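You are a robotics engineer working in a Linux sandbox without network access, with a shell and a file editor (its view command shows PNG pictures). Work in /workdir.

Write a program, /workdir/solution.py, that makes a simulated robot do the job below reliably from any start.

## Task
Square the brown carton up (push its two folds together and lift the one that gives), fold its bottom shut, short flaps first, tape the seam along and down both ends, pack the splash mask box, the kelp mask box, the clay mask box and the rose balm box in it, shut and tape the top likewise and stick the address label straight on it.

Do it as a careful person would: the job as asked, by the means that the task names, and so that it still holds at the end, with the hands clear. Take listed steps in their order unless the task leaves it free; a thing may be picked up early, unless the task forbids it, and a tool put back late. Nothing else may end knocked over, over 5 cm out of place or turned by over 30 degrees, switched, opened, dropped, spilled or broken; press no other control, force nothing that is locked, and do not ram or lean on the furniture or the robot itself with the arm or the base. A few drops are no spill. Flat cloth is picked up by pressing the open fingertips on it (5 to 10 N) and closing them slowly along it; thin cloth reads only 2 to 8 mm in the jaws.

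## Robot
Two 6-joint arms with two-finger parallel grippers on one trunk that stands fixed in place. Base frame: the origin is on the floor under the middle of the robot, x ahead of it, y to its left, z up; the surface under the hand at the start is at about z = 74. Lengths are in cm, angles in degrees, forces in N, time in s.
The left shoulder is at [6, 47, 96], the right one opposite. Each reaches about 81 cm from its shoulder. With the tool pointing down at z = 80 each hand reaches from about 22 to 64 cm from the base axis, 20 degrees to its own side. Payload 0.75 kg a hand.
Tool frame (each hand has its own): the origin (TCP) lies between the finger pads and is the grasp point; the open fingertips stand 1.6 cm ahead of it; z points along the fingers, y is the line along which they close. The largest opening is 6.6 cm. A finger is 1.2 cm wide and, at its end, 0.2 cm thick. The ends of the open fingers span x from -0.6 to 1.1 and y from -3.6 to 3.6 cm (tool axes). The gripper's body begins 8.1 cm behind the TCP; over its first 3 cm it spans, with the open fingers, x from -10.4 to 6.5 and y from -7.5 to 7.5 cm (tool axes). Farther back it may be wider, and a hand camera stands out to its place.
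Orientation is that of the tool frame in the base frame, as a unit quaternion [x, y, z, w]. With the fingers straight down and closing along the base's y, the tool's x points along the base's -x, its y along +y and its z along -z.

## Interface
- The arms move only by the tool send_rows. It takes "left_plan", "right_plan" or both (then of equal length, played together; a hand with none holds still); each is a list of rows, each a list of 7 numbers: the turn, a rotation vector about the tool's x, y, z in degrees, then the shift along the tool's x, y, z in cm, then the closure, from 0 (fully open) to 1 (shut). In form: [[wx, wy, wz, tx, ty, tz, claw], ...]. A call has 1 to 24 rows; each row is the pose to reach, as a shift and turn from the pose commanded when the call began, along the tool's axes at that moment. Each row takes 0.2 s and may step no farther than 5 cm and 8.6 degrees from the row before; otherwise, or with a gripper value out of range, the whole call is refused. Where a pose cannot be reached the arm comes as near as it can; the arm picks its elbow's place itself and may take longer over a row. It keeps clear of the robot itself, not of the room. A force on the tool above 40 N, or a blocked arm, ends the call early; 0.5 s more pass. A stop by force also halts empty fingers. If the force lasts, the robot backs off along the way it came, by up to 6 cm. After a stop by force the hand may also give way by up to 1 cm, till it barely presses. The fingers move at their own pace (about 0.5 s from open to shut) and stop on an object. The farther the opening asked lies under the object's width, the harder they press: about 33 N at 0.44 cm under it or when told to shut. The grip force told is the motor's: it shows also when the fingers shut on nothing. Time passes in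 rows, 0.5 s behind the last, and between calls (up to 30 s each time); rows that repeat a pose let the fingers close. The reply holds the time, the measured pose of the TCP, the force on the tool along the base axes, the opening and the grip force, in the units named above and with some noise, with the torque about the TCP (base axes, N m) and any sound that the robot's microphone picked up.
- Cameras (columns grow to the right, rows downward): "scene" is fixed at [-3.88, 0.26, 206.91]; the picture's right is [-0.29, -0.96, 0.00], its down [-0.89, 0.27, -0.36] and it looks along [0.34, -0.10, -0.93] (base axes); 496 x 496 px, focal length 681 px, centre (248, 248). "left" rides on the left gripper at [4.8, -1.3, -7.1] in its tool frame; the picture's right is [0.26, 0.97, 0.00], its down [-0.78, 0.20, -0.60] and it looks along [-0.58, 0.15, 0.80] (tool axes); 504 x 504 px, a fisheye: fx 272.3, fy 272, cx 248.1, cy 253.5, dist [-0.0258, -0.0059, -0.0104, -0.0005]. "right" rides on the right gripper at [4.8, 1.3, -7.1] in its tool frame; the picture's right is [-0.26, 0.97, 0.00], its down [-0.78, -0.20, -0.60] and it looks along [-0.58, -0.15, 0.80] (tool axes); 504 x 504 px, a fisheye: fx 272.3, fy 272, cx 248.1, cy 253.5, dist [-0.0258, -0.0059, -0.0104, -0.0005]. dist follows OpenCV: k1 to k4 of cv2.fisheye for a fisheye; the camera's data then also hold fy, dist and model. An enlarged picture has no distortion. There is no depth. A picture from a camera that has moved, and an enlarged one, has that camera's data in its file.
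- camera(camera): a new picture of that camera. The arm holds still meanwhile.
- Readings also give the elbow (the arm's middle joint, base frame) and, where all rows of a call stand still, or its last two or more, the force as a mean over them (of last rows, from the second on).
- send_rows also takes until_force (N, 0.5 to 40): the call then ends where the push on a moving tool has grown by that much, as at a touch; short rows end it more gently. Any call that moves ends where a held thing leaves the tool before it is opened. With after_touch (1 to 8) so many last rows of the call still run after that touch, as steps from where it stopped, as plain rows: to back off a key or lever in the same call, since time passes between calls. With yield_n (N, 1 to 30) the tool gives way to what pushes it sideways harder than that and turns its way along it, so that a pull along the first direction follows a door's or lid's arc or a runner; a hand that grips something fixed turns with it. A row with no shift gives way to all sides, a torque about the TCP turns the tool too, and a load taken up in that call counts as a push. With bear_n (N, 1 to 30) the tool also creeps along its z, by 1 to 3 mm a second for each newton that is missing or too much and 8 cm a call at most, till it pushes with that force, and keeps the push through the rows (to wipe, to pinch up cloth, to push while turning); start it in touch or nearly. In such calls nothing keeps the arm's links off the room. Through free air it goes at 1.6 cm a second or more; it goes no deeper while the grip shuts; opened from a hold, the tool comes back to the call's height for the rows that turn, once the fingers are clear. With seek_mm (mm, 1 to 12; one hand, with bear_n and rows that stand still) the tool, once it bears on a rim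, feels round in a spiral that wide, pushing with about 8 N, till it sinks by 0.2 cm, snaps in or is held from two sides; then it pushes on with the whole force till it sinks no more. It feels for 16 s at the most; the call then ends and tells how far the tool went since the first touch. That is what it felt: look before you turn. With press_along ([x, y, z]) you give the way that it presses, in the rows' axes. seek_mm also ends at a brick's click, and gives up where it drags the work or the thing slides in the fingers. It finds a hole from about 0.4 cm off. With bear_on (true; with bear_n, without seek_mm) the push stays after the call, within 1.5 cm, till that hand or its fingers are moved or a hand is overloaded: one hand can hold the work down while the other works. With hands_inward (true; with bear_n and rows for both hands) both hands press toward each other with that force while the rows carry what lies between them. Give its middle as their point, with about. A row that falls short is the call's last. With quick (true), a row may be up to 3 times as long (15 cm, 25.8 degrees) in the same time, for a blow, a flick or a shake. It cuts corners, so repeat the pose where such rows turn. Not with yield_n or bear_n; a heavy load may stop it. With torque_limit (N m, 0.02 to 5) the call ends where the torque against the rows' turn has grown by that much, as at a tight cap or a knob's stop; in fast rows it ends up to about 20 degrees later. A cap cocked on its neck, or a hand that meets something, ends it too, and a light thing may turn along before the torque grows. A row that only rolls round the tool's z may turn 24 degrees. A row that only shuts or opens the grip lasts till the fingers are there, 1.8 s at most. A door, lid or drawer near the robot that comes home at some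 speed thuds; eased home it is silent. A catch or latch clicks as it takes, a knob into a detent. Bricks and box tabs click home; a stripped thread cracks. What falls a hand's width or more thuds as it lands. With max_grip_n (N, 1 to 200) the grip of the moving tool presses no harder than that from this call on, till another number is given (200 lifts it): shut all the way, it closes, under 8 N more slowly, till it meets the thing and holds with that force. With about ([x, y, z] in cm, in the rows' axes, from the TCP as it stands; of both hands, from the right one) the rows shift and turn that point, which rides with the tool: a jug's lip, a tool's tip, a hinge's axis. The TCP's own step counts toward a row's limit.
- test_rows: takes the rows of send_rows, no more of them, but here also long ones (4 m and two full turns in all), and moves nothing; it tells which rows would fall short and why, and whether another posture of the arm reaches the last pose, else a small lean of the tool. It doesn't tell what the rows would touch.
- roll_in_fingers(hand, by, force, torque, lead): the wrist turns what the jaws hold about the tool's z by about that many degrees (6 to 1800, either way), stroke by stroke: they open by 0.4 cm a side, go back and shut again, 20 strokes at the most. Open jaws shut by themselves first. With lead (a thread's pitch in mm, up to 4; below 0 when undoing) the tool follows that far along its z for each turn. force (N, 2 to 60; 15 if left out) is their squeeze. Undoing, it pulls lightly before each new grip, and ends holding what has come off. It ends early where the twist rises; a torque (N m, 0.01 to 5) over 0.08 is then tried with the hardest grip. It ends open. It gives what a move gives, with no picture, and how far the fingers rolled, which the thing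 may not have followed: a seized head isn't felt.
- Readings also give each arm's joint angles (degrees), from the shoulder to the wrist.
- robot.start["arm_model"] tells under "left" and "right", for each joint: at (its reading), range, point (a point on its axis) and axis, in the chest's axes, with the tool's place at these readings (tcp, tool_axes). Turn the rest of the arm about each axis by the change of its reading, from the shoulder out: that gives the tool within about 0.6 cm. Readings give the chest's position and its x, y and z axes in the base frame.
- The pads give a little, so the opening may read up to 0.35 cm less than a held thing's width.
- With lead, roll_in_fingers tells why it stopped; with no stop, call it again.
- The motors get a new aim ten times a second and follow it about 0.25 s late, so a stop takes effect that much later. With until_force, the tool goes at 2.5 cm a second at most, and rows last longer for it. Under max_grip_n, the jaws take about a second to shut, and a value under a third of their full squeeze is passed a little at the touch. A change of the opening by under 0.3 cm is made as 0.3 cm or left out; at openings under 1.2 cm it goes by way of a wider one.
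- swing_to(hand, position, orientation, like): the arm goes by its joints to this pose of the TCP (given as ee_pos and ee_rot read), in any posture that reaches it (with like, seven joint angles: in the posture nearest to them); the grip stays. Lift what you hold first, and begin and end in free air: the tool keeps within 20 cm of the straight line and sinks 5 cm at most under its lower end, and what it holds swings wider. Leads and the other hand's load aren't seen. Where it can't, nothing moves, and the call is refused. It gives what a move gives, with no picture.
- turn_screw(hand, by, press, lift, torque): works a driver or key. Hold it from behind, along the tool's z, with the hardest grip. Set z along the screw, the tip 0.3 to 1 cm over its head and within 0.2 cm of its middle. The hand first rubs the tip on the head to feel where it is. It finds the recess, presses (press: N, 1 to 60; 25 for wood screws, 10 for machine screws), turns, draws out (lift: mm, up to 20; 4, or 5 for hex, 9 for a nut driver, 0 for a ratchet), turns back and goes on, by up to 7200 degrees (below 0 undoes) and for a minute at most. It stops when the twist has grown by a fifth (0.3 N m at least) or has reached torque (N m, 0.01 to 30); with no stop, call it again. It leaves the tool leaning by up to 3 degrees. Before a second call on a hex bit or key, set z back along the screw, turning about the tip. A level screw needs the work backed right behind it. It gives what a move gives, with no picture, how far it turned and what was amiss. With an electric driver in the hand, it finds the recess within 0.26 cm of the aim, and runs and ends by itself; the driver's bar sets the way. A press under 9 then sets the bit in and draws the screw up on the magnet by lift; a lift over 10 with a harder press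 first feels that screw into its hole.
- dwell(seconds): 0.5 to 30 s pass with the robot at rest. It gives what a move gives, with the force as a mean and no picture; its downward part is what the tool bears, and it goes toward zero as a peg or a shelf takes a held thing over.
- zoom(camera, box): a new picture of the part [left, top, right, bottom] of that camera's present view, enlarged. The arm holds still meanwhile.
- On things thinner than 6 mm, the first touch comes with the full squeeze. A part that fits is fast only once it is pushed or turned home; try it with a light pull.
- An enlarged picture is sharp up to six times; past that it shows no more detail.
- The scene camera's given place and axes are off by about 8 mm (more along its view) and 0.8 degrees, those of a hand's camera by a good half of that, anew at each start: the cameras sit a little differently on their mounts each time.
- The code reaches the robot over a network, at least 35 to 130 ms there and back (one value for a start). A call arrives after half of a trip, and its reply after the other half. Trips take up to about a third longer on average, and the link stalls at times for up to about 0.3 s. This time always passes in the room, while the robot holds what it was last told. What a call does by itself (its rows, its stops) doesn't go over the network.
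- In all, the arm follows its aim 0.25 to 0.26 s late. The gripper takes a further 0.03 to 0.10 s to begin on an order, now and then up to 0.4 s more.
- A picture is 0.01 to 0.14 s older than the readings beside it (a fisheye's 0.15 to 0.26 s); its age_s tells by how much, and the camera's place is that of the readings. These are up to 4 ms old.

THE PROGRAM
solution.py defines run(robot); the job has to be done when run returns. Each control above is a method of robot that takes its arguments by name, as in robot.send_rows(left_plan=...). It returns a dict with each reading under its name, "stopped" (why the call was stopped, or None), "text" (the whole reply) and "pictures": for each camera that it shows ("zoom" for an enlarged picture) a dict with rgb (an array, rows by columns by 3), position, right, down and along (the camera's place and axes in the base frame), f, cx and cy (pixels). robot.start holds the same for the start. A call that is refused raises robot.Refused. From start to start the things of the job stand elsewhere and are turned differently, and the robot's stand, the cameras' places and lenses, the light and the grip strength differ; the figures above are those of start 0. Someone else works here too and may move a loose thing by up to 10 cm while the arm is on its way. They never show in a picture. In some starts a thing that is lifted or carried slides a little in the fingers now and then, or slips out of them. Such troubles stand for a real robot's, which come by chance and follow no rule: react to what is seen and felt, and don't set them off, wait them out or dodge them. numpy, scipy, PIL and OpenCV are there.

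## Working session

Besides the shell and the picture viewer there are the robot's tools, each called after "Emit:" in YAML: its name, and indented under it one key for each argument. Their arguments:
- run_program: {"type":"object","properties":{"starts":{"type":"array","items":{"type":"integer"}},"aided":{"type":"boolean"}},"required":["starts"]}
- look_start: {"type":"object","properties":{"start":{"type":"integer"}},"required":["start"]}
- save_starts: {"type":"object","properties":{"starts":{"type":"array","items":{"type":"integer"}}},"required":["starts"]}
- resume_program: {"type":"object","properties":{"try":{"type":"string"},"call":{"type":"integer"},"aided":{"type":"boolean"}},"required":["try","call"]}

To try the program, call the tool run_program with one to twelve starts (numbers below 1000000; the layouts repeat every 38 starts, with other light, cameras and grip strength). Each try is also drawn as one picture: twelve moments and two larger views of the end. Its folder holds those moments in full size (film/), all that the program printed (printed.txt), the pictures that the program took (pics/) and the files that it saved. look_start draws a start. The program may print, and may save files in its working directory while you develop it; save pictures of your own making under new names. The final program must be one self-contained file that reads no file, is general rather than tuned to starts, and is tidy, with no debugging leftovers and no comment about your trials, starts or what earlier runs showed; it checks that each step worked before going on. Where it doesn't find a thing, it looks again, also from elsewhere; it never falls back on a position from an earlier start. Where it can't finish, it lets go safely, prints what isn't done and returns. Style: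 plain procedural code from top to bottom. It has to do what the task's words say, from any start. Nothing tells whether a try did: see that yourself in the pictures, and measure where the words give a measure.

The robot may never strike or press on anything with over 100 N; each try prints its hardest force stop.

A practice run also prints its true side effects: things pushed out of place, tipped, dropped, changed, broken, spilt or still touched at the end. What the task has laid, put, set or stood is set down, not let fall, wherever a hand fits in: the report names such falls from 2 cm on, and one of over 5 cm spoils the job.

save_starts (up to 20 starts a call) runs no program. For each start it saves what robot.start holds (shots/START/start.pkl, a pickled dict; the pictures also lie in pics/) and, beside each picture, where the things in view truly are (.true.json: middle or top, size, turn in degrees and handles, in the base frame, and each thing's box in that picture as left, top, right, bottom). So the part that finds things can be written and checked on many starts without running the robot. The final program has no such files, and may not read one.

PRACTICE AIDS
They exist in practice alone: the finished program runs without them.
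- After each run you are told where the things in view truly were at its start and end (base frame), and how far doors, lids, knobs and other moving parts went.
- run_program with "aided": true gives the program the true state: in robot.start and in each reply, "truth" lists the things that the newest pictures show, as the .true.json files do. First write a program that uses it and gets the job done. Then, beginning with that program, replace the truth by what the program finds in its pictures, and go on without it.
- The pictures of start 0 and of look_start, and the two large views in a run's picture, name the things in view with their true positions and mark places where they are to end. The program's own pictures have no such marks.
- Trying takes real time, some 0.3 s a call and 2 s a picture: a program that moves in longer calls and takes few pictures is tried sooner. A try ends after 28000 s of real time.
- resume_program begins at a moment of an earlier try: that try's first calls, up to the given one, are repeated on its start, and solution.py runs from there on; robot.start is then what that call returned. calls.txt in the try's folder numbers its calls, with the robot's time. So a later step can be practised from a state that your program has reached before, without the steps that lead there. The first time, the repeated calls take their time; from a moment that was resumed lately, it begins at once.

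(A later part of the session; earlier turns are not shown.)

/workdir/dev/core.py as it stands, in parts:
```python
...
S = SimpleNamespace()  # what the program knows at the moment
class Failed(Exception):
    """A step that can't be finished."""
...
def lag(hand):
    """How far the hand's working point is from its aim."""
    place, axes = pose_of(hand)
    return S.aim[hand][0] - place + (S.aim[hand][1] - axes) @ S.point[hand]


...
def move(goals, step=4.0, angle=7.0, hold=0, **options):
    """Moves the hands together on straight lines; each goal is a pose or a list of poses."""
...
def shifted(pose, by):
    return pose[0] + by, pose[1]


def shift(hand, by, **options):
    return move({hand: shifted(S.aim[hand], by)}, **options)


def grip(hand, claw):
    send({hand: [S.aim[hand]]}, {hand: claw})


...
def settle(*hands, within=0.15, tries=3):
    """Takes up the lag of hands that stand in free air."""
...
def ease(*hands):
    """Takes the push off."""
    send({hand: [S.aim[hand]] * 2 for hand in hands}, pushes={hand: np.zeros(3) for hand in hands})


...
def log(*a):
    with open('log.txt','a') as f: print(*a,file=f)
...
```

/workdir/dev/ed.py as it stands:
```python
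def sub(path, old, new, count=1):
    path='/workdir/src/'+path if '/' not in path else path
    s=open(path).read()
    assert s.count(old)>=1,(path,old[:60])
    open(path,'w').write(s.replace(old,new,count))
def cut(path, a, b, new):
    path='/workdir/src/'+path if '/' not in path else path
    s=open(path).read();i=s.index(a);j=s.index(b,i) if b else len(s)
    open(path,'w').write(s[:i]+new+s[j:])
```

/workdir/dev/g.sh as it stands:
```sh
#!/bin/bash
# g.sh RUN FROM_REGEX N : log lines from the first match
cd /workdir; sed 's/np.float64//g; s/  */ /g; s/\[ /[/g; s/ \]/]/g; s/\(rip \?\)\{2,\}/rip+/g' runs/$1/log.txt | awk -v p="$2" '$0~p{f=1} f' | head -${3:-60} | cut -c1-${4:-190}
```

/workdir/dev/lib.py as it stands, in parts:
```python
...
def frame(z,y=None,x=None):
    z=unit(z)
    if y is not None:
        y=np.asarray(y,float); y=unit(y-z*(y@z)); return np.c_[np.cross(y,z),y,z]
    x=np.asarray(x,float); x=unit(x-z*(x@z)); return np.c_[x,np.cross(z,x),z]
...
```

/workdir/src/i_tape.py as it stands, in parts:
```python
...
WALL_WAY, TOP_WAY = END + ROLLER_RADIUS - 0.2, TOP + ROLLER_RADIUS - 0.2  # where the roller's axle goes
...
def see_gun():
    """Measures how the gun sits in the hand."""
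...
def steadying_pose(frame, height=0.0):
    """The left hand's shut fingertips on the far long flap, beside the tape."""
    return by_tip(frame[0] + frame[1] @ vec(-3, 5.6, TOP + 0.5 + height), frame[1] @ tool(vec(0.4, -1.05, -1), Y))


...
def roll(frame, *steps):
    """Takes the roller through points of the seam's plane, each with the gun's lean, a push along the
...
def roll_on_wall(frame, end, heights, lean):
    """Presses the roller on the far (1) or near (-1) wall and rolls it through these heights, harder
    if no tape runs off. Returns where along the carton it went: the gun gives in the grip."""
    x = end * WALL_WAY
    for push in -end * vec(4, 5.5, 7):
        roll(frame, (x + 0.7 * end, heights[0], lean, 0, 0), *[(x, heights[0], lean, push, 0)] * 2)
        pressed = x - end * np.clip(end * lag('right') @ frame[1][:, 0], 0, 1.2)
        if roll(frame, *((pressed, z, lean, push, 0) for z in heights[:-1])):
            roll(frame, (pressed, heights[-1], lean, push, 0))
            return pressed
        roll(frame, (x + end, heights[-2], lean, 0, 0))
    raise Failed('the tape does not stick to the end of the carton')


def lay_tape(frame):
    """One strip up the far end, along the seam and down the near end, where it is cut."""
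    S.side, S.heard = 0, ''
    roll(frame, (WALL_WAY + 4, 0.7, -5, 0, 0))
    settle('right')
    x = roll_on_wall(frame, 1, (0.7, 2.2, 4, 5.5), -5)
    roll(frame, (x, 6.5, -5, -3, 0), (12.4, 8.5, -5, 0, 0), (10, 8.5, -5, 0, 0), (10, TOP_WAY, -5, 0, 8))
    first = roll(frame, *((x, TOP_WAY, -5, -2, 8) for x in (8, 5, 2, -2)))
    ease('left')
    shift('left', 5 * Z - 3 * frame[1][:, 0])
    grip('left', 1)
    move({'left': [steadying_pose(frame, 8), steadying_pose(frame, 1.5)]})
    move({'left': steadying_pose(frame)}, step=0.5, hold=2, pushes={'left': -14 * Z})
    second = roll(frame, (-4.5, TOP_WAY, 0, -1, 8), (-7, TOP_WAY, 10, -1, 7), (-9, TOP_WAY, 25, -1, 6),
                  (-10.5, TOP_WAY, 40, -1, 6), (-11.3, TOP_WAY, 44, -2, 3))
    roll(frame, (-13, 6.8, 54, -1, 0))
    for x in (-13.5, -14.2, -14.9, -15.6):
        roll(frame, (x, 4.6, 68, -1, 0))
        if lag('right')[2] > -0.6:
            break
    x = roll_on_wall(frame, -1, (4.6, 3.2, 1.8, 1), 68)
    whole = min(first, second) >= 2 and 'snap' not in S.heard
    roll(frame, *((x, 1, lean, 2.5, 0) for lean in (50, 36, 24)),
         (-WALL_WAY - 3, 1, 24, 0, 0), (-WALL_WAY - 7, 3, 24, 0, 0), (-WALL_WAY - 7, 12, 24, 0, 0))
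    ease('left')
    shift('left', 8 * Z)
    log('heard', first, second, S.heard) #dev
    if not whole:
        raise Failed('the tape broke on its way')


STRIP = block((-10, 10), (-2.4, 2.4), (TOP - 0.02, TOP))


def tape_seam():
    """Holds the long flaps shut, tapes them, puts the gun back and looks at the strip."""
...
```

View /workdir/view/a.png

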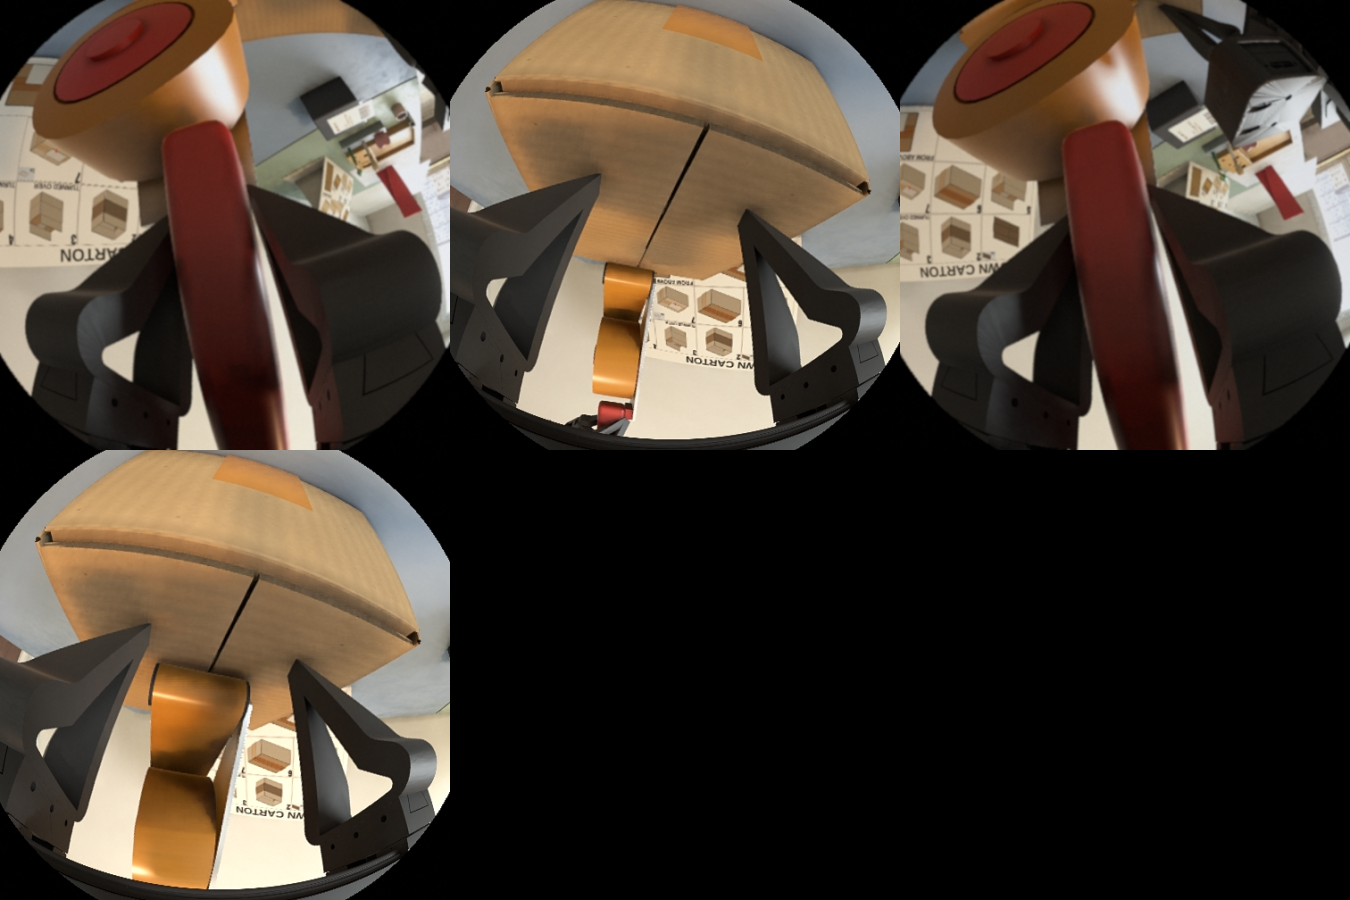

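```bash
cd /workdir; for r in 4 5 10 13 19 28 36; do echo "== $r"; sed 's/np.float64//g; s/  */ /g; s/\[ /[/g; s/ \]/]/g; s/\(rip \?\)\{2,\}/rip+/g' runs/110_start$r/log.txt | grep -E "^12.4 0.7|^-2.0 6.8|^-1[0-9.]+ 1.0 68|snap'|snap, " | grep -v "^heard" | sed 's/ ax \[[^]]*\]//; s/ w .*//' | cut -c1-100| head -12; done
```

```text
== 4
12.4 0.7 -5 r0 [12.5 0.4 0.7] L-5 mine [12.1 0. 0.4] F [6. 2. -4.]
-2.0 6.8 -5 r4 [-2.6 -0.1 6.9] L-5 mine [-2.6 -0.2 6.6] F [2. 3. 3.]
-11.8 1.0 68 r0 [-12.6 -0.9 -0.] L67 mine [-11.4 0. 1.2] F [-7. 1. -2.]
 ! 855.0 {'heard': 'snap'}
12.4 0.7 -5 r0 [12.7 0.3 0.9] L-4 mine [12.1 0.1 0.7] F [6. 3. -4.]
-2.0 6.8 -5 r4 [-2.7 -0.3 6.9] L-5 mine [-2.7 -0.3 6.4] F [2. 3. 1.]
-11.8 1.0 68 r0 [-12.6 -1.7 -0.4] L66 mine [-10.9 0. 1.3] F [-6. 0. -3.]
 ! 1619.1 {'heard': 'snap'}
== 5
12.4 0.7 -5 r1 [12.4 0.7 0.6] L-4 mine [12. 0.1 0.5] F [6. 4. -3.]
12.4 0.7 -5 r0 [12.2 0.7 0.5] L-3 mine [11.4 0.3 0.6] F [6. 3. -3.]
-2.0 6.8 -5 r4 [-2.4 -0.1 6.9] L-4 mine [-2.4 -0. 6.8] F [2. 3. 4.]
-12.1 1.0 68 r0 [-12.8 -0.3 -0.3] L66 mine [-11.7 -0. 1.3] F [-6. -0. -1.]
 ! 837.3 {'heard': 'snap'}
== 10
12.4 0.7 -5 r1 [12.2 0.1 1.3] L-5 mine [12.5 -0. 0.7] F [7. 3. -4.]
-2.0 6.8 -5 r4 [-3.4 -0.5 7.2] L-5 mine [-2.8 -0.2 6.6] F [2. 1. 2.]
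-11.9 1.0 68 r0 [-13. -1. 0.8] L71 mine [-11.7 0. 1.3] F [-6. 1. -3.]
 ! 978.8 {'heard': 'snap'}
12.4 0.7 -5 r1 [12.1 0.1 1.4] L-4 mine [12.5 0.1 0.8] F [5. 2. -6.]
-2.0 6.8 -5 r4 [-2.9 -0.2 7.2] L-4 mine [-2.4 -0.3 6.5] F [2. 2. 1.]
-11.9 1.0 68 r0 [-13.1 -1. 0.4] L70 mine [-11.6 -0.1 1.1] F [-7. -3. -2.]
 ! 1990.0 {'heard': 'snap, rip'}
 ! 1991.8 {'heard': 'snap'}
== 13
12.4 0.7 -5 r0 [12.4 0.2 1.] L-4 mine [12.2 0. 0.9] F [7. 2. -4.]
-2.0 6.8 -5 r4 [-3.1 -0.4 6.8] L-4 mine [-2.9 -0.3 6.6] F [2. 3. 3.]
-12.2 1.0 68 r1 [-12.8 -0.8 0.8] L70 mine [-11.8 0.1 1.5] F [-6. -0. -2.]
 ! 779.3 {'heard': 'snap'}
12.4 0.7 -5 r1 [12.2 -0.1 0.1] L-4 mine [12.3 0. 0.6] F [6. 4. -3.]
12.4 0.7 -5 r0 [12.2 0.4 0.] L-3 mine [11.7 0.3 0.8] F [7. 5. -4.]
-2.0 6.8 -5 r4 [-2.3 -0.7 6.8] L-4 mine [-2.1 -0. 7.2] F [2. 2. 7.]
 ! 1701.2 {'heard': 'snap'}
12.4 0.7 -5 r1 [12.3 -0.2 0.6] L-4 mine [12.2 -0.1 0.5] F [6. 3. -5.]
-2.0 6.8 -5 r4 [-3. -0.7 6.9] L-5 mine [-2.7 -0.2 6.5] F [2. 3. 1.]
 ! 1906.2 {'heard': 'snap, rip'}
-11.9 1.0 68 r1 [-12.8 -1.5 -0.2] L67 mine [-11.4 0.1 1.3] F [-7. 1. -2.]
== 19
12.4 0.7 -5 r0 [12.6 0.1 1.3] L-4 mine [12.2 0.1 0.9] F [6. 3. -3.]
-2.0 6.8 -5 r4 [-2.9 -0.1 7.] L-4 mine [-3. -0.1 6.5] F [2. 3. 1.]
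-11.8 1.0 68 r0 [-12.6 -1.1 0.4] L68 mine [-11.4 0.1 1.6] F [-6. 1. -2.]
 ! 1009.2 {'heard': 'snap'}
12.4 0.7 -5 r0 [12.5 -0.1 1.2] L-4 mine [12.1 0. 0.7] F [6. 3. -4.]
-2.0 6.8 -5 r3 [-2.8 -0.3 7.] L-5 mine [-2.8 -0.2 6.5] F [1. 3. -1.]
 ! 1806.8 {'heard': 'snap, rip'}
 ! 1837.6 {'heard': 'snap, rip'}
-11.9 1.0 68 r1 [-12.5 -0.9 -0.3] L66 mine [-11.2 -0.1 1.5] F [-5. -2. -2.]
 ! 1842.3 {'heard': 'snap'}
12.4 0.7 -5 r0 [12.7 0.1 1.4] L-5 mine [12.3 0.1 0.8] F [6. 3. -4.]
 ! 1982.1 {'heard': 'snap'}
== 28
12.4 0.7 -5 r1 [12.3 0.5 0.9] L-3 mine [12.1 0.2 0.9] F [7. 5. -3.]
-2.0 6.8 -5 r4 [-3.3 -0.4 6.8] L-4 mine [-3. -0.2 6.6] F [1. 3. 1.]
-12.0 1.0 68 r1 [-12.8 -0.6 0.9] L70 mine [-11.8 -0. 1.8] F [-7. 0. -3.]
 ! 785.2 {'heard': 'snap'}
12.4 0.7 -5 r1 [12.2 0.1 0.9] L-4 mine [12.2 0.1 0.7] F [5. 2. -5.]
-2.0 6.8 -5 r4 [-3. -0.5 6.7] L-4 mine [-2.8 -0.3 6.5] F [2. 3. 0.]
-11.9 1.0 68 r0 [-12.8 -0.6 0.4] L69 mine [-11.5 0. 1.5] F [-7. -1. -2.]
 ! 1591.9 {'heard': 'snap, rip, snap, rip'}
 ! 1593.9 {'heard': 'snap'}
== 36
12.4 0.7 -5 r0 [12.5 0.2 0.7] L-3 mine [12. 0.2 0.3] F [7. 3. -4.]
-2.0 6.8 -5 r4 [-2.7 0. 7.1] L-3 mine [-2.7 -0.1 6.7] F [1. 3. 4.]
-12.0 1.0 68 r0 [-12.7 -0.3 0.3] L69 mine [-11.7 0. 1.3] F [-6. 0. -4.]
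 ! 933.2 {'heard': 'snap'}
12.4 0.7 -5 r1 [12.6 -0.2 1.4] L-4 mine [12.3 -0. 0.7] F [6. 2. -4.]
-2.0 6.8 -5 r4 [-3.1 -0.3 7.1] L-5 mine [-2.8 -0.1 6.5] F [2. 4. 1.]
-11.7 1.0 68 r0 [-12.5 -0.6 0.5] L69 mine [-11.4 -0.1 1.4] F [-6. -2. -2.]
 ! 1740.9 {'heard': 'snap, rip'}
 ! 1742.9 {'heard': 'snap'}
```

```bash
cd /workdir; cat > /tmp/e1.py <<'E'
exec(open('dev/ed.py').read())
sub('i_tape','''        if roll(frame, *((pressed, z, lean, push, 0) for z in heights[:-1])):
            roll(frame, (pressed, heights[-1], lean, push, 0))
            return pressed
        roll(frame, (x + end, heights[-2], lean, 0, 0))
''','''        if roll(frame, *((pressed, z, lean, push, 0) for z in heights)):
            return pressed, push
        roll(frame, (x + end, heights[-1], lean, 0, 0))
        see_gun()
''')
sub('i_tape','''    if no tape runs off. Returns where along the carton it went: the gun gives in the grip."""''',
'''    if no tape runs off. Returns where along the carton it went (the gun gives in the grip) and the push."""''')
cut('i_tape','''def lay_tape(frame):''','''STRIP = ''','''def lay_tape(frame):
    """One strip up the far end, along the seam and down the near end, where it is cut."""
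    S.side, S.heard, way = 0, '', frame
    roll(way, (WALL_WAY + 4, 0.7, -5, 0, 0))
    settle('right')
    x, push = roll_on_wall(way, 1, (0.7, 2.2, 4), -5)
    roll(way, (x, 5.5, -5, push, 0), (x, 6.8, -5, -3, 0), (12.4, 8.8, -5, 0, 0), (10, 8.8, -5, 0, 0))
    for _ in range(2):  # the top's height is felt with the roller
        roll(way, (10, TOP_WAY, -5, 0, 7))
        way = shifted(way, -np.clip(lag('right')[2], -0.6, 0.6) * Z)
    first = roll(way, *((x, TOP_WAY, -5, -2, 7) for x in (8, 5, 2, -2)))
    ease('left')
    shift('left', 5 * Z - 3 * frame[1][:, 0])
    grip('left', 1)
    move({'left': [steadying_pose(frame, 8), steadying_pose(frame, 1.5)]})
    move({'left': steadying_pose(frame)}, step=0.5, hold=2, pushes={'left': -14 * Z})
    second = roll(way, (-4.5, TOP_WAY, 0, -1, 7), (-7, TOP_WAY, 10, -1, 6), (-9, TOP_WAY, 25, -1, 5),
                  (-10.5, TOP_WAY, 40, -1, 4.5), (-11.3, TOP_WAY, 44, -2, 2))
    roll(way, (-13, 7, 54, -1, 0))
    for x in (-13.5, -14.2, -14.9, -15.6):
        roll(way, (x, 4.9, 68, -1, 0))
        if lag('right')[2] > -0.6:
            break
    x, push = roll_on_wall(way, -1, (4.9, 3.6, 2.4), 68)
    whole = min(first, second) >= 2 and 'snap' not in S.heard
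    roll(way, (x, 1.4, 68, push, 0), *((x, 1.4, lean, 2.5, 0) for lean in (50, 36, 24)),
         (-WALL_WAY - 3, 1.4, 24, 0, 0), (-WALL_WAY - 7, 3, 24, 0, 0), (-WALL_WAY - 7, 12, 24, 0, 0))
    ease('left')
    shift('left', 8 * Z)
    log('heard', first, second, S.heard) #dev
    if not whole:
        raise Failed('the tape broke on its way')


''')
E
python3 /tmp/e1.py; cat dev/ed.py; sed -n '/def lay_tape/,/^STRIP/p' src/i_tape.py | tail -6; cat src/k_label.py; cat src/l_plan.py
```

```text
def sub(path, old, new, count=1):
    path='/workdir/src/'+path if '/' not in path else path
    s=open(path).read()
    assert s.count(old)>=1,(path,old[:60])
    open(path,'w').write(s.replace(old,new,count))
def cut(path, a, b, new):
    path='/workdir/src/'+path if '/' not in path else path
    s=open(path).read();i=s.index(a);j=s.index(b,i) if b else len(s)
    open(path,'w').write(s[:i]+new+s[j:])
    log('heard', first, second, S.heard) #dev
    if not whole:
        raise Failed('the tape broke on its way')


STRIP = block((-10, 10), (-2.4, 2.4), (TOP - 0.02, TOP))


# ---------------------------------------------------------------- the label

PINCH = 4.3  # from the label's middle to the fingertips that hold it


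def label_pose(frame, back, height, pitch, skew):
    """The left fingertips, one over the other, behind the label's middle and pitched down."""
    return by_tip(frame[0] + frame[1] @ vec(-PINCH - back, 0, height),
                  frame[1] @ about_y(pitch) @ about_z(skew) @ jaws(X, Z))


def label_on_feeder():
    return attach(on_table('feeder', S.spot['feeder']), (LABEL_ON_FEEDER, about_z(90)))


def label_on_carton():
    """The label's place: lengthwise in the middle of the top, between the seam and the far long edge."""
    return attach(carton_frame(), (vec(0, 3.3, TOP), np.eye(3)))


def peeling_way(skew):
    """The left hand's poses to the label's free end, and from there upward till it is off the feeder."""
    return [label_pose(label_on_feeder(), *step, skew) for step in
            ((5, 9, 20), (4, 0.5, 15), (0, 0.1, 15), (-0.3, 1.5, 22), (-1.3, 4, 28), (-2.8, 7.5, 30), (-2.8, 17, 28))]


def laying_way(skew):
    """The left hand's poses that set the label's far end down first and then the rest, and that leave it."""
    return [label_pose(label_on_carton(), back, height, 32, skew) for back, height in
            ((-3, 13), (-3, 7.5), (-1.5, 5), (-0.5, 2.8), (-0.1, 1.4), (0, 1.1), (3.5, 1.1), (7, 8))]


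def label_room(skew):
    peeling = peeling_way(skew)
    return min(2, leeway('left', peeling + laying_way(skew)), *(
        clearance(hand_parts(pose, 2.7), others('feeder')) for pose in peeling[:3]))


def see_label(frame, views):
    """How far the label is turned from that pose, or None if it isn't there."""
    x, support = max((fit(lambda x: [(LABEL, frame[0] + frame[1] @ vec(*x[:2], 0), frame[1] @ about_z(x[2] + 90))],
                          (along, 0, 0), (0.8, 0.8, 4), views) for along in (0, -2, 2)), key=lambda result: result[1])
    log('label', x, '%.2f' % support) #dev
    return x[2] if support > FOUND else None


def pressing_pose(along, height=0.0):
    place, axes = label_on_carton()
    return leaning('right', place + axes @ vec(along, 0, 0.2 + height), axes @ tool(0.15 * Y - Z, -X))


def press_label(along):
    go({'right': [pressing_pose(along, 5), pressing_pose(along, 1.2)]})
    move({'right': pressing_pose(along)}, step=0.5, hold=2, pushes={'right': -8 * Z})


def rub_label(along):
    move({'right': pressing_pose(along)}, step=0.8, hold=2)
    ease('right')
    shift('right', 5 * Z)


def peel_label(skew):
    """Peels the label off the feeder and brings it over the carton. False if it stayed on the feeder."""
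    park('right')
    grip('left', 0.6)
    seen = S.spot['feeder']
    travel('left', peeling_way(skew)[0])
    if not confirm('feeder', glance(label_on_feeder()[0], 16, 'left')) or norm(S.spot['feeder'][:2] - seen[:2]) > 2:
        return False
    way = peeling_way(skew)
    go({'left': way[1]}, step=2)
    go({'left': way[2]}, step=1)
    grip('left', 1)
    move({'left': way[3:]}, step=0.8, angle=5)
    go({'left': laying_way(skew)[0]}, step=2.5)
    return see_label(label_on_feeder(), glance(label_on_feeder()[0], 16)) is None


def lay_label(skew):
    """Lays the held label on the carton and rubs it down."""
    way = laying_way(skew)
    move({'left': way[1:5]}, step=0.7)
    grip('right', 0.55)
    travel('right', pressing_pose(3, 8))
    press_label(3)
    send({'left': [way[5]] * 2}, {'left': 0.78})
    move({'left': way[6]}, step=0.5)
    move({'left': way[7]}, step=1.5)
    park('left')
    rub_label(-5.4)
    press_label(0)
    rub_label(5.4)


def stick_label():
    for _ in range(0 if S.peeled else 4):
        skew = max((0, -10, -20, -30, 10), key=label_room)
        log('skew', skew, '%.1f' % label_room(skew)) #dev
        S.peeled = peel_label(skew)
        if S.peeled:
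            lay_label(skew)
            break
    turned = see_label(label_on_carton(), see_carton())
    if turned is None or abs(turned) > 10:
        raise Failed('the label is not straight on the carton')


# ---------------------------------------------------------------- planning the room

def needs(ways, cartons):
    """The room that is left, by the arms' limits and the things that must stay, when the hands go
    these ways, each with its opening, and the carton takes up these parts; and the space that it takes."""
    room = min([6] + [leeway(hand, way) for hand, _, way in ways])
    space = cartons + [part for _, opening, way in ways for pose in way for part in hand_parts(pose, opening)]
    if room > 0 and space:
        room = min(room, gap_between(space, others('carton', *(set(BOXES) - set(S.stuck)))), off_platform(cloud(space)) + 0.5)
    return room, space


def stood(x, stance, upper=OPEN):
    return placed(carton_shape(stance, 90, upper), *standing(x, stance))


def turning_needs(x):
    steps = overturning_way(x)
    steps = [apart(steps[0], 3), *steps[::2], apart(steps[-1], 3)]
    rolling = [part for roll in (30, 60, 120, 150) for part in placed(
        carton_parts(90, SHUT, OPEN), vec(*x[:2], S.table + 24), about_z(x[2]) @ about_y(-roll))]
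    return needs([(hand, 6.6, [poses[hand] for poses in steps]) for hand in HANDS], stood(x, 'upright') + rolling)


def squaring_needs(x):
    frame = standing(x, 'on its side')
    ways = [('left', 0, [fold_pose(frame, 'left', *step) for step in ((2, 2, 9), (2, 2), (86,), (86, 12, 18))]),
            ('right', 0, [fold_pose(frame, 'right', *step) for step in ((2, 2, 9), (2, 2), (45,), (90,), (134,))])]
    cartons = placed(lying(2), *frame)
    if hardest_squeeze(frame) < 15.5:
        return -1, []
    if needs(ways, cartons)[0] > 0:
        way, frames = standing_way(frame, 90, standing(S.taping - SPIN, 'on its flaps'))
        ways.append(('left', 4.6, way))
        cartons += [part for pose in frames[::2] for part in placed(carton_parts(90, OPEN, OPEN), *pose)]
    return needs(ways, cartons)


def dragging_needs(start, end):
    """The flat carton is first slid and then turned."""
    legs = [(a, b) for a, b in zip((start, vec(*end[:2], start[2])), (vec(*end[:2], start[2]), end)) if norm(b - a) > 1]
    return needs([(hand, 6.6, way) for leg in legs for hand, way in dragging_ways(*leg).items()],
                 [part for leg in legs for x in on_the_way(*leg)[1:] for part in model_of('carton')(x)])


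def squaring_spot():
    """The nearest spot to drag the flat carton to, from which the hands can square it and stand it up."""
    here = S.spot['carton']
    spots = [vec(x, y, here[2] + turned) for x in np.arange(S.near + 8, 56, 2.0) for y in np.arange(-20, 8, 2.0)
             for turned in (0, 12, -12, 24, -24, 36, -36)]
    spots.sort(key=lambda x: norm(x[:2] - here[:2]) + abs(x[2] - here[2]))
    for least, x in product((1.1, 0.6), spots):
        if squaring_needs(x)[0] > least and dragging_needs(here, x)[0] > least - 0.6:
            return x
    raise Failed('there is no place to square the carton up')


def plan():
    """Chooses where the carton is taped, turned over and packed; the space for all that is kept free."""
    S.taping = vec(max(40, S.near + 10.5), -10.5, -34)
    spots = [vec(x, y, yaw) for x in np.arange(max(38, S.near + 7), 45, 1.5) for y in range(-12, -1, 2)
             for yaw in (0, 5, -5)]
    S.turning = max(spots, key=lambda x: min(2.5, turning_needs(x)[0]) - 0.02 * norm(x - vec(41, -6, 0)))
    spots = [vec(max(37, S.near + 8.5), y, -27) for y in range(-2, -11, -1)]
    S.packing = max(spots, key=lambda x: min(2, needs([], stood(x, 'upright') + stood(x - SPIN, 'upright'))[0]))
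    S.open_carton = stood(S.packing, 'upright', (-42, 0, -42, 0))
    stops = [S.taping - SPIN, S.taping + SPIN, S.turning, S.packing - SPIN, S.packing, S.taping]
    S.later = turning_needs(S.turning)[1] + hand_parts(gun_grip(S.spot['gun']), 6.6) \
        + [part for leg in zip(stops, stops[1:]) for x in on_the_way(*leg) for part in stood(x, 'upright')[:4]] \
        + [part for along, lean in ((WALL_WAY + 4, -5), (-WALL_WAY, 48), (-WALL_WAY - 5, 24))
           for part in placed(GUN, *gun_frame(standing(S.taping, 'upright'), vec(along, 0, -1), lean))]
    choices = []
    for S.row in (1, -1):
        S.packings = {name: packings(standing(S.packing, 'upright'), S.open_carton, name, 2) for name in BOXES}
        hands = [len({option[0] for option in options}) for options in S.packings.values()]
        choices.append((min(hands), sum(hands) + sum(packable(name, S.spot[name]) for name in BOXES), S.row, S.packings))
    S.row, S.packings = max(choices, key=lambda choice: choice[:3])[2:]
    log('plan F', S.turning, '%.1f' % turning_needs(S.turning)[0], 'P', S.packing, 'row', S.row, [''.join(sorted({o[0][0] for o in v})) for v in S.packings.values()]) #dev


def make_room(needed, later):
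    """Moves the boxes out of the space that is needed now. Where it can be done they go to spots
    that aren't needed later either and from which they can be packed. Returns those left in the way."""
    handed = []
    for _ in range(16):
        loose = [name for name in BOXES if name not in S.packed]
        in_way = [name for name in loose if gap_between(S.parts[name], needed) < 0.5]
        astray = in_way + [name for name in loose if name not in in_way
                           and (gap_between(S.parts[name], later) < 0.5 or not packable(name, S.spot[name]))]
        if any(shift_box(name, needed + later, packable) for name in astray) \
                or any(drag_box(name) for name in astray if not grips_at(name, S.spot[name])):
            continue
        handed.append(next((name for name in astray + loose * bool(in_way) if name not in handed and hand_over(name)), None))
        if handed[-1]:
            shift_box(handed[-1], needed + later, lambda name, x: x[1] < -20 and packable(name, x))
        elif not any(shift_box(name, keep_out) for keep_out in (needed + later, needed) for name in in_way):
            break
    return [name for name in in_way if gap_between(S.parts[name], needed) < 0.25]


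# ---------------------------------------------------------------- the job

def square_carton():
    """Drags the flat carton to where both hands reach it, clears the space round it and squares it up."""
    for _ in range(14):
        here = S.spot['carton']
        if abs(S.corner - 90) < 10:
            return
        room, space = squaring_needs(here)
        log('squaring room %.1f' % room) #dev
        if room > 0.25 or S.corner > 8:
            S.stuck = make_room(space, S.later)
            if not S.stuck:
                lift_fold()
        else:
            x = squaring_spot()
            log('squaring spot', here, x) #dev
            S.stuck = make_room(dragging_needs(here, x)[1], squaring_needs(x)[1] + S.later)
            if not S.stuck:
                drag_carton(vec(*x[:2], here[2]) if norm(x[:2] - here[:2]) > 3 else x)
    raise Failed('the carton does not stay square')


def shut_bottom():
    if S.stance == 'on its side':
        stand_carton(S.taping - SPIN)
    if make_room(S.later, []):
        raise Failed('there is no room to work')
    fold_flaps(S.taping)


def free_hands():
    """Lifts both hands clear and puts down what they still hold."""
    dwell(1)
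    for hand, name in list(S.carrying.items()):
        if width(hand) < 1:
            S.spot[name] = attach(pose_of(hand), invert(S.hold[hand]))[0] * vec(1, 1, 0)
            let_go(hand, 0.75)
    for hand in HANDS:
        if hand not in S.carrying and width(hand) < 1:
            grip(hand, 0.75)
        move({hand: shifted(pose_of(hand), 8 * Z)}, step=2, pushes={hand: 0 * Z})
        settle(hand)
    for hand, name in list(S.carrying.items()):
        park(OTHER[hand])
        if name == 'gun':
            return_gun()
        else:
            set_down(name, hand, S.spot[name])
    park(*HANDS)


def recover():
    """After a mishap: frees the hands, looks at the carton, seeks what has fallen and takes a box
    that has fallen onto something down."""
    free_hands()
    if not hasattr(S, 'packings'):
        return
    see_carton(flaps=() if S.stance == 'on its side' else range(4))
    for name in RESTS:
        if name not in S.parts:
            seek(name)
    for name in [name for name in BOXES if name not in S.packed]:
        S.packings[name] = packings(standing(S.packing, 'upright'), S.open_carton, name, 2)
        for _ in range(3):
            if perched(name) and not shift_box(name, S.later + S.parts['carton'], packable):
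                shift_box(name, S.parts['carton'])
        if perched(name):
            raise Failed(f'the {name} has fallen where the fingers cannot take it')


STEPS = [('find the things', survey), ('plan the room', plan), ('square the carton up', square_carton),
         ('fold its bottom shut', shut_bottom), ('tape the bottom', tape_seam), ('turn the carton over', turn_over),
         ('pack the boxes', pack_boxes), ('fold the top shut', lambda: fold_flaps(S.packing)),
         ('tape the top', tape_seam), ('stick the label on', stick_label)]


def attempt(step):
    """Does a step; after a mishap it recovers and tries again."""
    failures = 0
    for tries in range(12):
        try:
            if tries:
                recover()
            step()
            return True
        except (Failed, S.robot.Refused) as trouble:
            print(f'Trouble: {trouble}.')
            log('TROUBLE', trouble, S.reply['t']); status('left'); status('right') #dev
            failures += not isinstance(trouble, Slipped)
            if failures == 4:
                break
    try:
        free_hands()
    except (Failed, S.robot.Refused) as trouble:
        print(f'Trouble in freeing the hands: {trouble}.')
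    return False


def run(robot):
    begin(robot)
    return finish(0) #dev
def finish(first, last=99): #dev
    for k, (text, step) in enumerate(STEPS):
        if not first <= k <= last: continue #dev
        log('==', k, text, S.reply['t'], 'cpu %d' % time.process_time()) #dev
        if not attempt(step):
            print('Not done: ' + ', '.join(text for text, _ in STEPS[k:]) + '.')
            return
        save(f's{k}') #dev
    park(*HANDS)
    print('The carton is packed, taped and labelled.')Traceback (most recent call last):
  File "/tmp/e1.py", line 2, in <module>
    sub('i_tape','''        if roll(frame, *((pressed, z, lean, push, 0) for z in heights[:-1])):
    ~~~^^^^^^^^^^^^^^^^^^^^^^^^^^^^^^^^^^^^^^^^^^^^^^^^^^^^^^^^^^^^^^^^^^^^^^^^^^^^^^^^^^^^^^^^^^
                roll(frame, (pressed, heights[-1], lean, push, 0))
                ^^^^^^^^^^^^^^^^^^^^^^^^^^^^^^^^^^^^^^^^^^^^^^^^^^
    ...<5 lines>...
            see_gun()
            ^^^^^^^^^
    ''')
    ^^^^
  File "<string>", line 3, in sub
FileNotFoundError: [Errno 2] No such file or directory: '/workdir/src/i_tape'
```

```bash
cd /workdir; sed -i "s#    path='/workdir/src/'+path if '/' not in path else path#    path='/workdir/src/'+path.removesuffix('.py')+'.py' if '/' not in path else path#" dev/ed.py; python3 /tmp/e1.py; f() { sed -n "$2p" runs/$1/log.txt | sed 's/np.float64//g; s/  */ /g; s/\[ /[/g; s/ \]/]/g; s/\(rip \?\)\{2,\}/rip+/g' | cut -c1-200; }; for r in 4 10 36 28; do echo "== $r"; dev/g.sh 110_start$r "== 9" 16 200; done; cat src/d_things.py | sed -n 1,175p
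```

```text
== 4
== 9 stick the label on 1683.4 cpu 160
skew 0 -2.2
confirm 1691.9 feeder True [60.17 7.37 -90.78] d [0.06 -0. -0.19] 0.61
 ! 1695.9 {'stopped': 'stopped in row 1 (left hand): the force on the tool passed its limit at 42 N (the readings are from after the stop); the commanded pose is now the measured o
 ! 1699.2 {'stopped': 'stopped in row 1 (left hand): the force on the tool passed its limit at 48 N (the readings are from after the stop); the commanded pose is now the measured o
label [-0.01 -0.01 0.32] 0.78
skew 0 -2.2
confirm 1716.6 feeder True [60.17 7.37 -90.79] d [0. 0. -0.01] 0.59
 ! 1720.4 {'stopped': 'stopped in row 1 (left hand): the force on the tool passed its limit at 42 N (the readings are from after the stop); the commanded pose is now the measured o
 ! 1723.8 {'stopped': 'stopped in row 1 (left hand): the force on the tool passed its limit at 48 N (the readings are from after the stop); the commanded pose is now the measured o
label [-0.01 -0.02 0.33] 0.78
skew 0 -2.2
confirm 1741.2 feeder True [60.17 7.37 -90.82] d [0. -0. -0.03] 0.59
 ! 1745.3 {'stopped': 'stopped in row 1 (left hand): the force on the tool passed its limit at 47 N (the readings are from after the stop); the commanded pose is now the measured o
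 ! 1748.6 {'stopped': 'stopped in row 1 (left hand): the force on the tool passed its limit at 45 N (the readings are from after the stop); the commanded pose is now the measured o
label [-0.01 -0.02 0.36] 0.78
== 10
== 9 stick the label on 2058.4 cpu 162
skew -10 -2.4
confirm 2067.2 feeder True [59.1 11.16 -79.94] d [0.02 -0.03 -0.03] 0.63
 ! 2072.3 {'stopped': 'stopped in row 1 (left hand): the force on the tool passed its limit at 47 N (the readings are from after the stop); the commanded pose is now the measured o
 ! 2075.9 {'stopped': 'stopped in row 1 (left hand): the force on the tool passed its limit at 54 N (the readings are from after the stop); the commanded pose is now the measured o
label [-0. 0.03 -0.05] 0.80
skew -10 -2.4
confirm 2095.2 feeder True [59.1 11.16 -79.92] d [-0. 0.01 0.02] 0.64
 ! 2100.1 {'stopped': 'stopped in row 1 (left hand): the force on the tool passed its limit at 47 N (the readings are from after the stop); the commanded pose is now the measured o
 ! 2103.6 {'stopped': 'stopped in row 1 (left hand): the force on the tool passed its limit at 54 N (the readings are from after the stop); the commanded pose is now the measured o
label [0. 0.03 -0.07] 0.80
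skew -10 -2.4
confirm 2122.8 feeder True [59.1 11.16 -79.97] d [-0. -0. -0.05] 0.63
 ! 2127.7 {'stopped': 'stopped in row 1 (left hand): the force on the tool passed its limit at 43 N (the readings are from after the stop); the commanded pose is now the measured o
 ! 2131.4 {'stopped': 'stopped in row 1 (left hand): the force on the tool passed its limit at 50 N (the readings are from after the stop); the commanded pose is now the measured o
label [0. 0.03 -0.02] 0.80
== 36
== 9 stick the label on 1809.2 cpu 153
skew 10 -2.3
confirm 1817.2 feeder True [60.2 8.01 -89.66] d [0.01 -0.04 -0.4] 0.58
 ! 1821.4 {'stopped': 'stopped in row 1 (left hand): the force on the tool passed its limit at 44 N (the readings are from after the stop); the commanded pose is now the measured o
 ! 1823.0 {'the left wrist leant on something, up to 16 N': ''}
 ! 1823.8 {'the left wrist leant on something, up to 17 N': ''}
 ! 1824.8 {'stopped': 'stopped in row 1 (left hand): the force on the tool passed its limit at 49 N (the readings are from after the stop); the commanded pose is now the measured o
label [0. 0.02 0.21] 0.78
skew -10 -2.3
confirm 1844.2 feeder True [60.21 8. -89.6] d [0.01 -0.01 0.06] 0.63
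 ! 1851.1 {'stopped': 'stopped in row 1 (left hand): the force on the tool passed its limit at 41 N (the readings are from after the stop); the commanded pose is now the measured o
label [-0. 0.03 0.14] 0.78
skew -10 -2.3
confirm 1869.1 feeder True [60.19 7.99 -89.75] d [-0.01 -0.01 -0.15] 0.61
label [2.41 1.95 0.4] 0.41
see 1939.9 [44.33 -13.51 -39.29] corner 90.0 [90. 90. 90. 90.] 0.48
== 28
== 9 stick the label on 1657.6 cpu 138
skew 0 2.0
confirm 1666.8 feeder True [56.13 19.75 -91.08] d [0. -0.05 -0.2] 0.56
label [0.82 -1.89 -0.11] 0.40
see 1737.5 [39.47 -9.3 -32.98] corner 89.9 [90. 90. 90. 90.] 0.47
 true 1737.5 C[35.1, -15.6, 79.7]y147t90 ftf=90 ktf=90 kw=90 ltf=90 lw=90 rtf=90 rw=90
label [-1.31 0.26 -0.42] 0.76


# ---------------------------------------------------------------- the things of the job

def placed(parts, place, axes):
    return [(shape, place + axes @ own, axes @ own_axes) for shape, own, own_axes in parts]


def rigid(*shapes):
    return [(shape, np.zeros(3), np.eye(3)) for shape in shapes]


def cuboid(length, breadth, height):
    return block((-length / 2, length / 2), (-breadth / 2, breadth / 2), (-height / 2, height / 2))


CARD, LENGTH, BREADTH, FLAP = 0.37, 22.0, 14.9, 7.55
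HINGE = (5.55, 5.2)  # from the carton's middle to the creases of its long and its short flaps
WALLS = [cuboid(size + CARD, CARD, 2 * hinge) for size, hinge in zip((LENGTH, BREADTH), HINGE)]
FLAPS = [block((0.3 - size / 2, size / 2 - 0.3), (-CARD / 2, CARD / 2), (0, FLAP)) for size in (LENGTH, BREADTH)]
OPEN, SHUT = (0,) * 4, (90,) * 4


def carton_parts(corner, upper, lower):
    """Walls, upper flaps and lower flaps round the carton's middle, with x along it and z through it;
    each four begin at -y and go round by +x."""
    half, side = LENGTH / 2 * X, BREADTH / 2 * heading(corner)
    rim = [-half - side, half - side, half + side, side - half]
    walls, flaps = [], {1: [], -1: []}
    for k in range(4):
        axes = about_z(yaw_of(rim[(k + 1) % 4] - rim[k]))
        middle = (rim[k] + rim[(k + 1) % 4] - CARD * axes[:, 1]) / 2
        walls.append((WALLS[k % 2], middle, axes))
        for end, angle in ((1, upper[k]), (-1, lower[k])):
            along = end * Z * cos(angle) + axes[:, 1] * sin(angle)
            flaps[end].append((FLAPS[k % 2], middle + end * HINGE[k % 2] * Z, tool(along, axes[:, 0])))
    return walls + flaps[1] + flaps[-1]


def lying(corner):
    """The carton on its side, with the middle of the wall that it lies on for its origin."""
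    return placed(carton_parts(corner, OPEN, OPEN), BREADTH / 2 * vec(cos(corner), 0, sin(corner)) + CARD * Z,
                  np.column_stack([X, Z, -Y]))


def box_shape(size):
    return rigid(cuboid(*size)), size[2] / 2, np.arange(0, 180, 6.0 if size[0] > 10 else 9.0)


BOXES = {'splash mask box': (15, 4.7, 4.7), 'kelp mask box': (10.5, 5.5, 3.6),
         'clay mask box': (5.6, 5.6, 4.6), 'rose balm box': (7.8, 4.8, 3.2)}
LABEL = cuboid(7.6, 11.4, 0.03)
LABEL_ON_FEEDER = vec(0, -2.6, 7.5)
ROLLER, ROLLER_RADIUS = vec(11.0, -5.87, 0), 1.25
GUN = rigid(drum(0, 0, 5.45, (-2.4, 2.4), 18), drum(0, 0, 3.9, (-2.45, 2.45), 14),
            drum(*ROLLER[:2], ROLLER_RADIUS, (-2.4, 2.4), 12),
            solid(corners((-18.65, -6), (-3.8, -1.6), (-1.2, 1.2)) + corners((-18.65, -6), (-3.3, -2.1), (-1.75, 1.75))))
# each thing's parts, how high its origin lies over the table, and the turns to try in looking for it
SHAPES = {'carton': (lying(2), 0, np.arange(-150, -29, 3.0)),
          'feeder': (rigid(block((-6, 6), (-5.6, 5.6), (0, 7.45))) + [(LABEL, LABEL_ON_FEEDER, np.eye(3))],
                     0, np.arange(-150, -29, 6.0)),
          'gun': (GUN, 2.9, np.arange(-60, 61, 4.0)),
          **{name: box_shape(size) for name, size in BOXES.items()}}
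# how the things that are carried may lie after a fall
RESTS = {**{name: [box_shape(size) for size in sorted(set(permutations(sizes))) if size[0] >= size[1] and size[2] < 6]
            for name, sizes in BOXES.items()}, 'gun': [(GUN, 2.9, np.arange(-180, 180, 6.0))]}
STANCES = {'on its side': 0, 'on its flaps': HINGE[0] + FLAP, 'upright': HINGE[0] + CARD / 2}


def carton_shape(stance, corner, upper):
    if stance == 'on its side':
        return lying(corner)
    return carton_parts(corner, upper, OPEN if stance == 'on its flaps' else SHUT)


def size_of(name):
    """A box's length, breadth and height as it lies."""
    return np.ptp(S.shape[name][0][0][0].corners, axis=0)


def standing(x, stance):
    """The carton's pose in that stance, given its x, y and yaw."""
    return vec(x[0], x[1], S.table + STANCES[stance]), about_z(x[2])


def on_table(name, x):
    """A thing's pose, given its x, y and yaw and, if it doesn't lie level on the table, its lift, pitch and roll."""
    lift, pitch, roll = [*x[3:], 0, 0, 0][:3]
    return vec(x[0], x[1], S.table + S.shape[name][1] + lift), about_z(x[2]) @ about_y(pitch) @ about_x(roll)


def perched(name):
    return len(S.spot[name]) > 3


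def model_of(name):
    return lambda x: placed(S.shape[name][0], *on_table(name, x))


def note(name, x):
    level = (np.abs(x[3:]) < vec(0.6, 7, 7)[:len(x) - 3]).all()
    S.spot[name] = vec(*x[:3] if level else x)
    S.parts[name] = model_of(name)(S.spot[name])


def note_carton(x, stance, corner, upper):
    S.stance, S.corner, S.upper = stance, corner, list(upper)
    S.shape['carton'] = carton_shape(stance, corner, upper), STANCES[stance], x[2] + np.arange(-45, 46, 3.0)
    note('carton', x[:3])


def others(*names):
    return [part for name, parts in S.parts.items() if name not in names for part in parts]


# ---------------------------------------------------------------- keeping clear

def cloud(parts):
    return np.vstack([place + shape.points @ axes.T for shape, place, axes in parts])


def gaps(points, parts):
    """How far each point is from the nearest of the parts, at the least."""
    gap = np.full(points.shape[:-1], np.inf)
    for shape, place, axes in parts:
        gap = np.minimum(gap, ((points - place) @ (axes @ shape.planes[:, :3].T) + shape.planes[:, 3]).max(-1))
    return gap


def gap_between(a, b):
    """How far two lists of parts are apart; more than 6 cm counts as 6."""
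    one, other = (np.array([[*(place + axes @ shape.middle), shape.radius] for shape, place, axes in parts])
                  .reshape(-1, 4) for parts in (a, b))
    near = np.linalg.norm(one[:, None, :3] - other[:, :3], axis=2) < one[:, 3:] + other[:, 3] + 6
    a, b = list(compress(a, near.any(1))), list(compress(b, near.any(0)))
    return min(6, gaps(cloud(a), b).min(), gaps(cloud(b), a).min()) if a else 6


def off_platform(points):
    return np.maximum(points[:, 0] - 17.7, points[:, 2] - 83.6).min()


def clearance(parts, around):
    """How far the parts keep from those around them, the table and the robot's platform."""
    points = cloud(parts)
    return min(gap_between(parts, around), points[:, 2].min() - S.table, off_platform(points))


def limb(hand, pose):
    """The hand at this pose, with its forearm and with what it holds."""
    return hand_parts(pose, width(hand)) + placed(S.load[hand], *pose) + links(hand, inverse(hand, pose))[1:]


def raised(q, by):
    return q + by * vec(0, -1, 0.3, 0, 0, 0)


def travel(hand, pose):
    """Takes a hand to a pose by the joints, as high as it must to keep clear of everything."""
    other = OTHER[hand]
    around = others() + limb(other, S.aim[other]) + links(other, joints(other))
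    start, goal = inverse(hand, S.aim[hand]), inverse(hand, pose)
    room = [clearance(limb(hand, forward(hand, q)), around) for q in (start, goal)]
    needed = min(2.8, *room) - 0.3
    ways = [[]] + [way for by in (10, 22, 35) for way in (
        [raised(start, by)], [raised(goal, by)], [raised(start, by), raised(goal, by)])]
    ways.append([raised(start, 30), AWAY, raised(goal, 30)])
    above = [inverse(hand, shifted(end, 8 * Z)) for end in (S.aim[hand], pose)]
    ways += [above[:1] + way + above[1:] for way in ways]
    for least, way in product((needed, min(needed, 0.8), min(needed, 0.2)) if room[1] > -0.5 else (), ways):
        if all(clearance(limb(hand, p), around) > least for p in joint_path(hand, way + [goal])):
            swing({hand: way + [goal]})
            return
    raise Failed(f'the {hand} hand has no free way')
```

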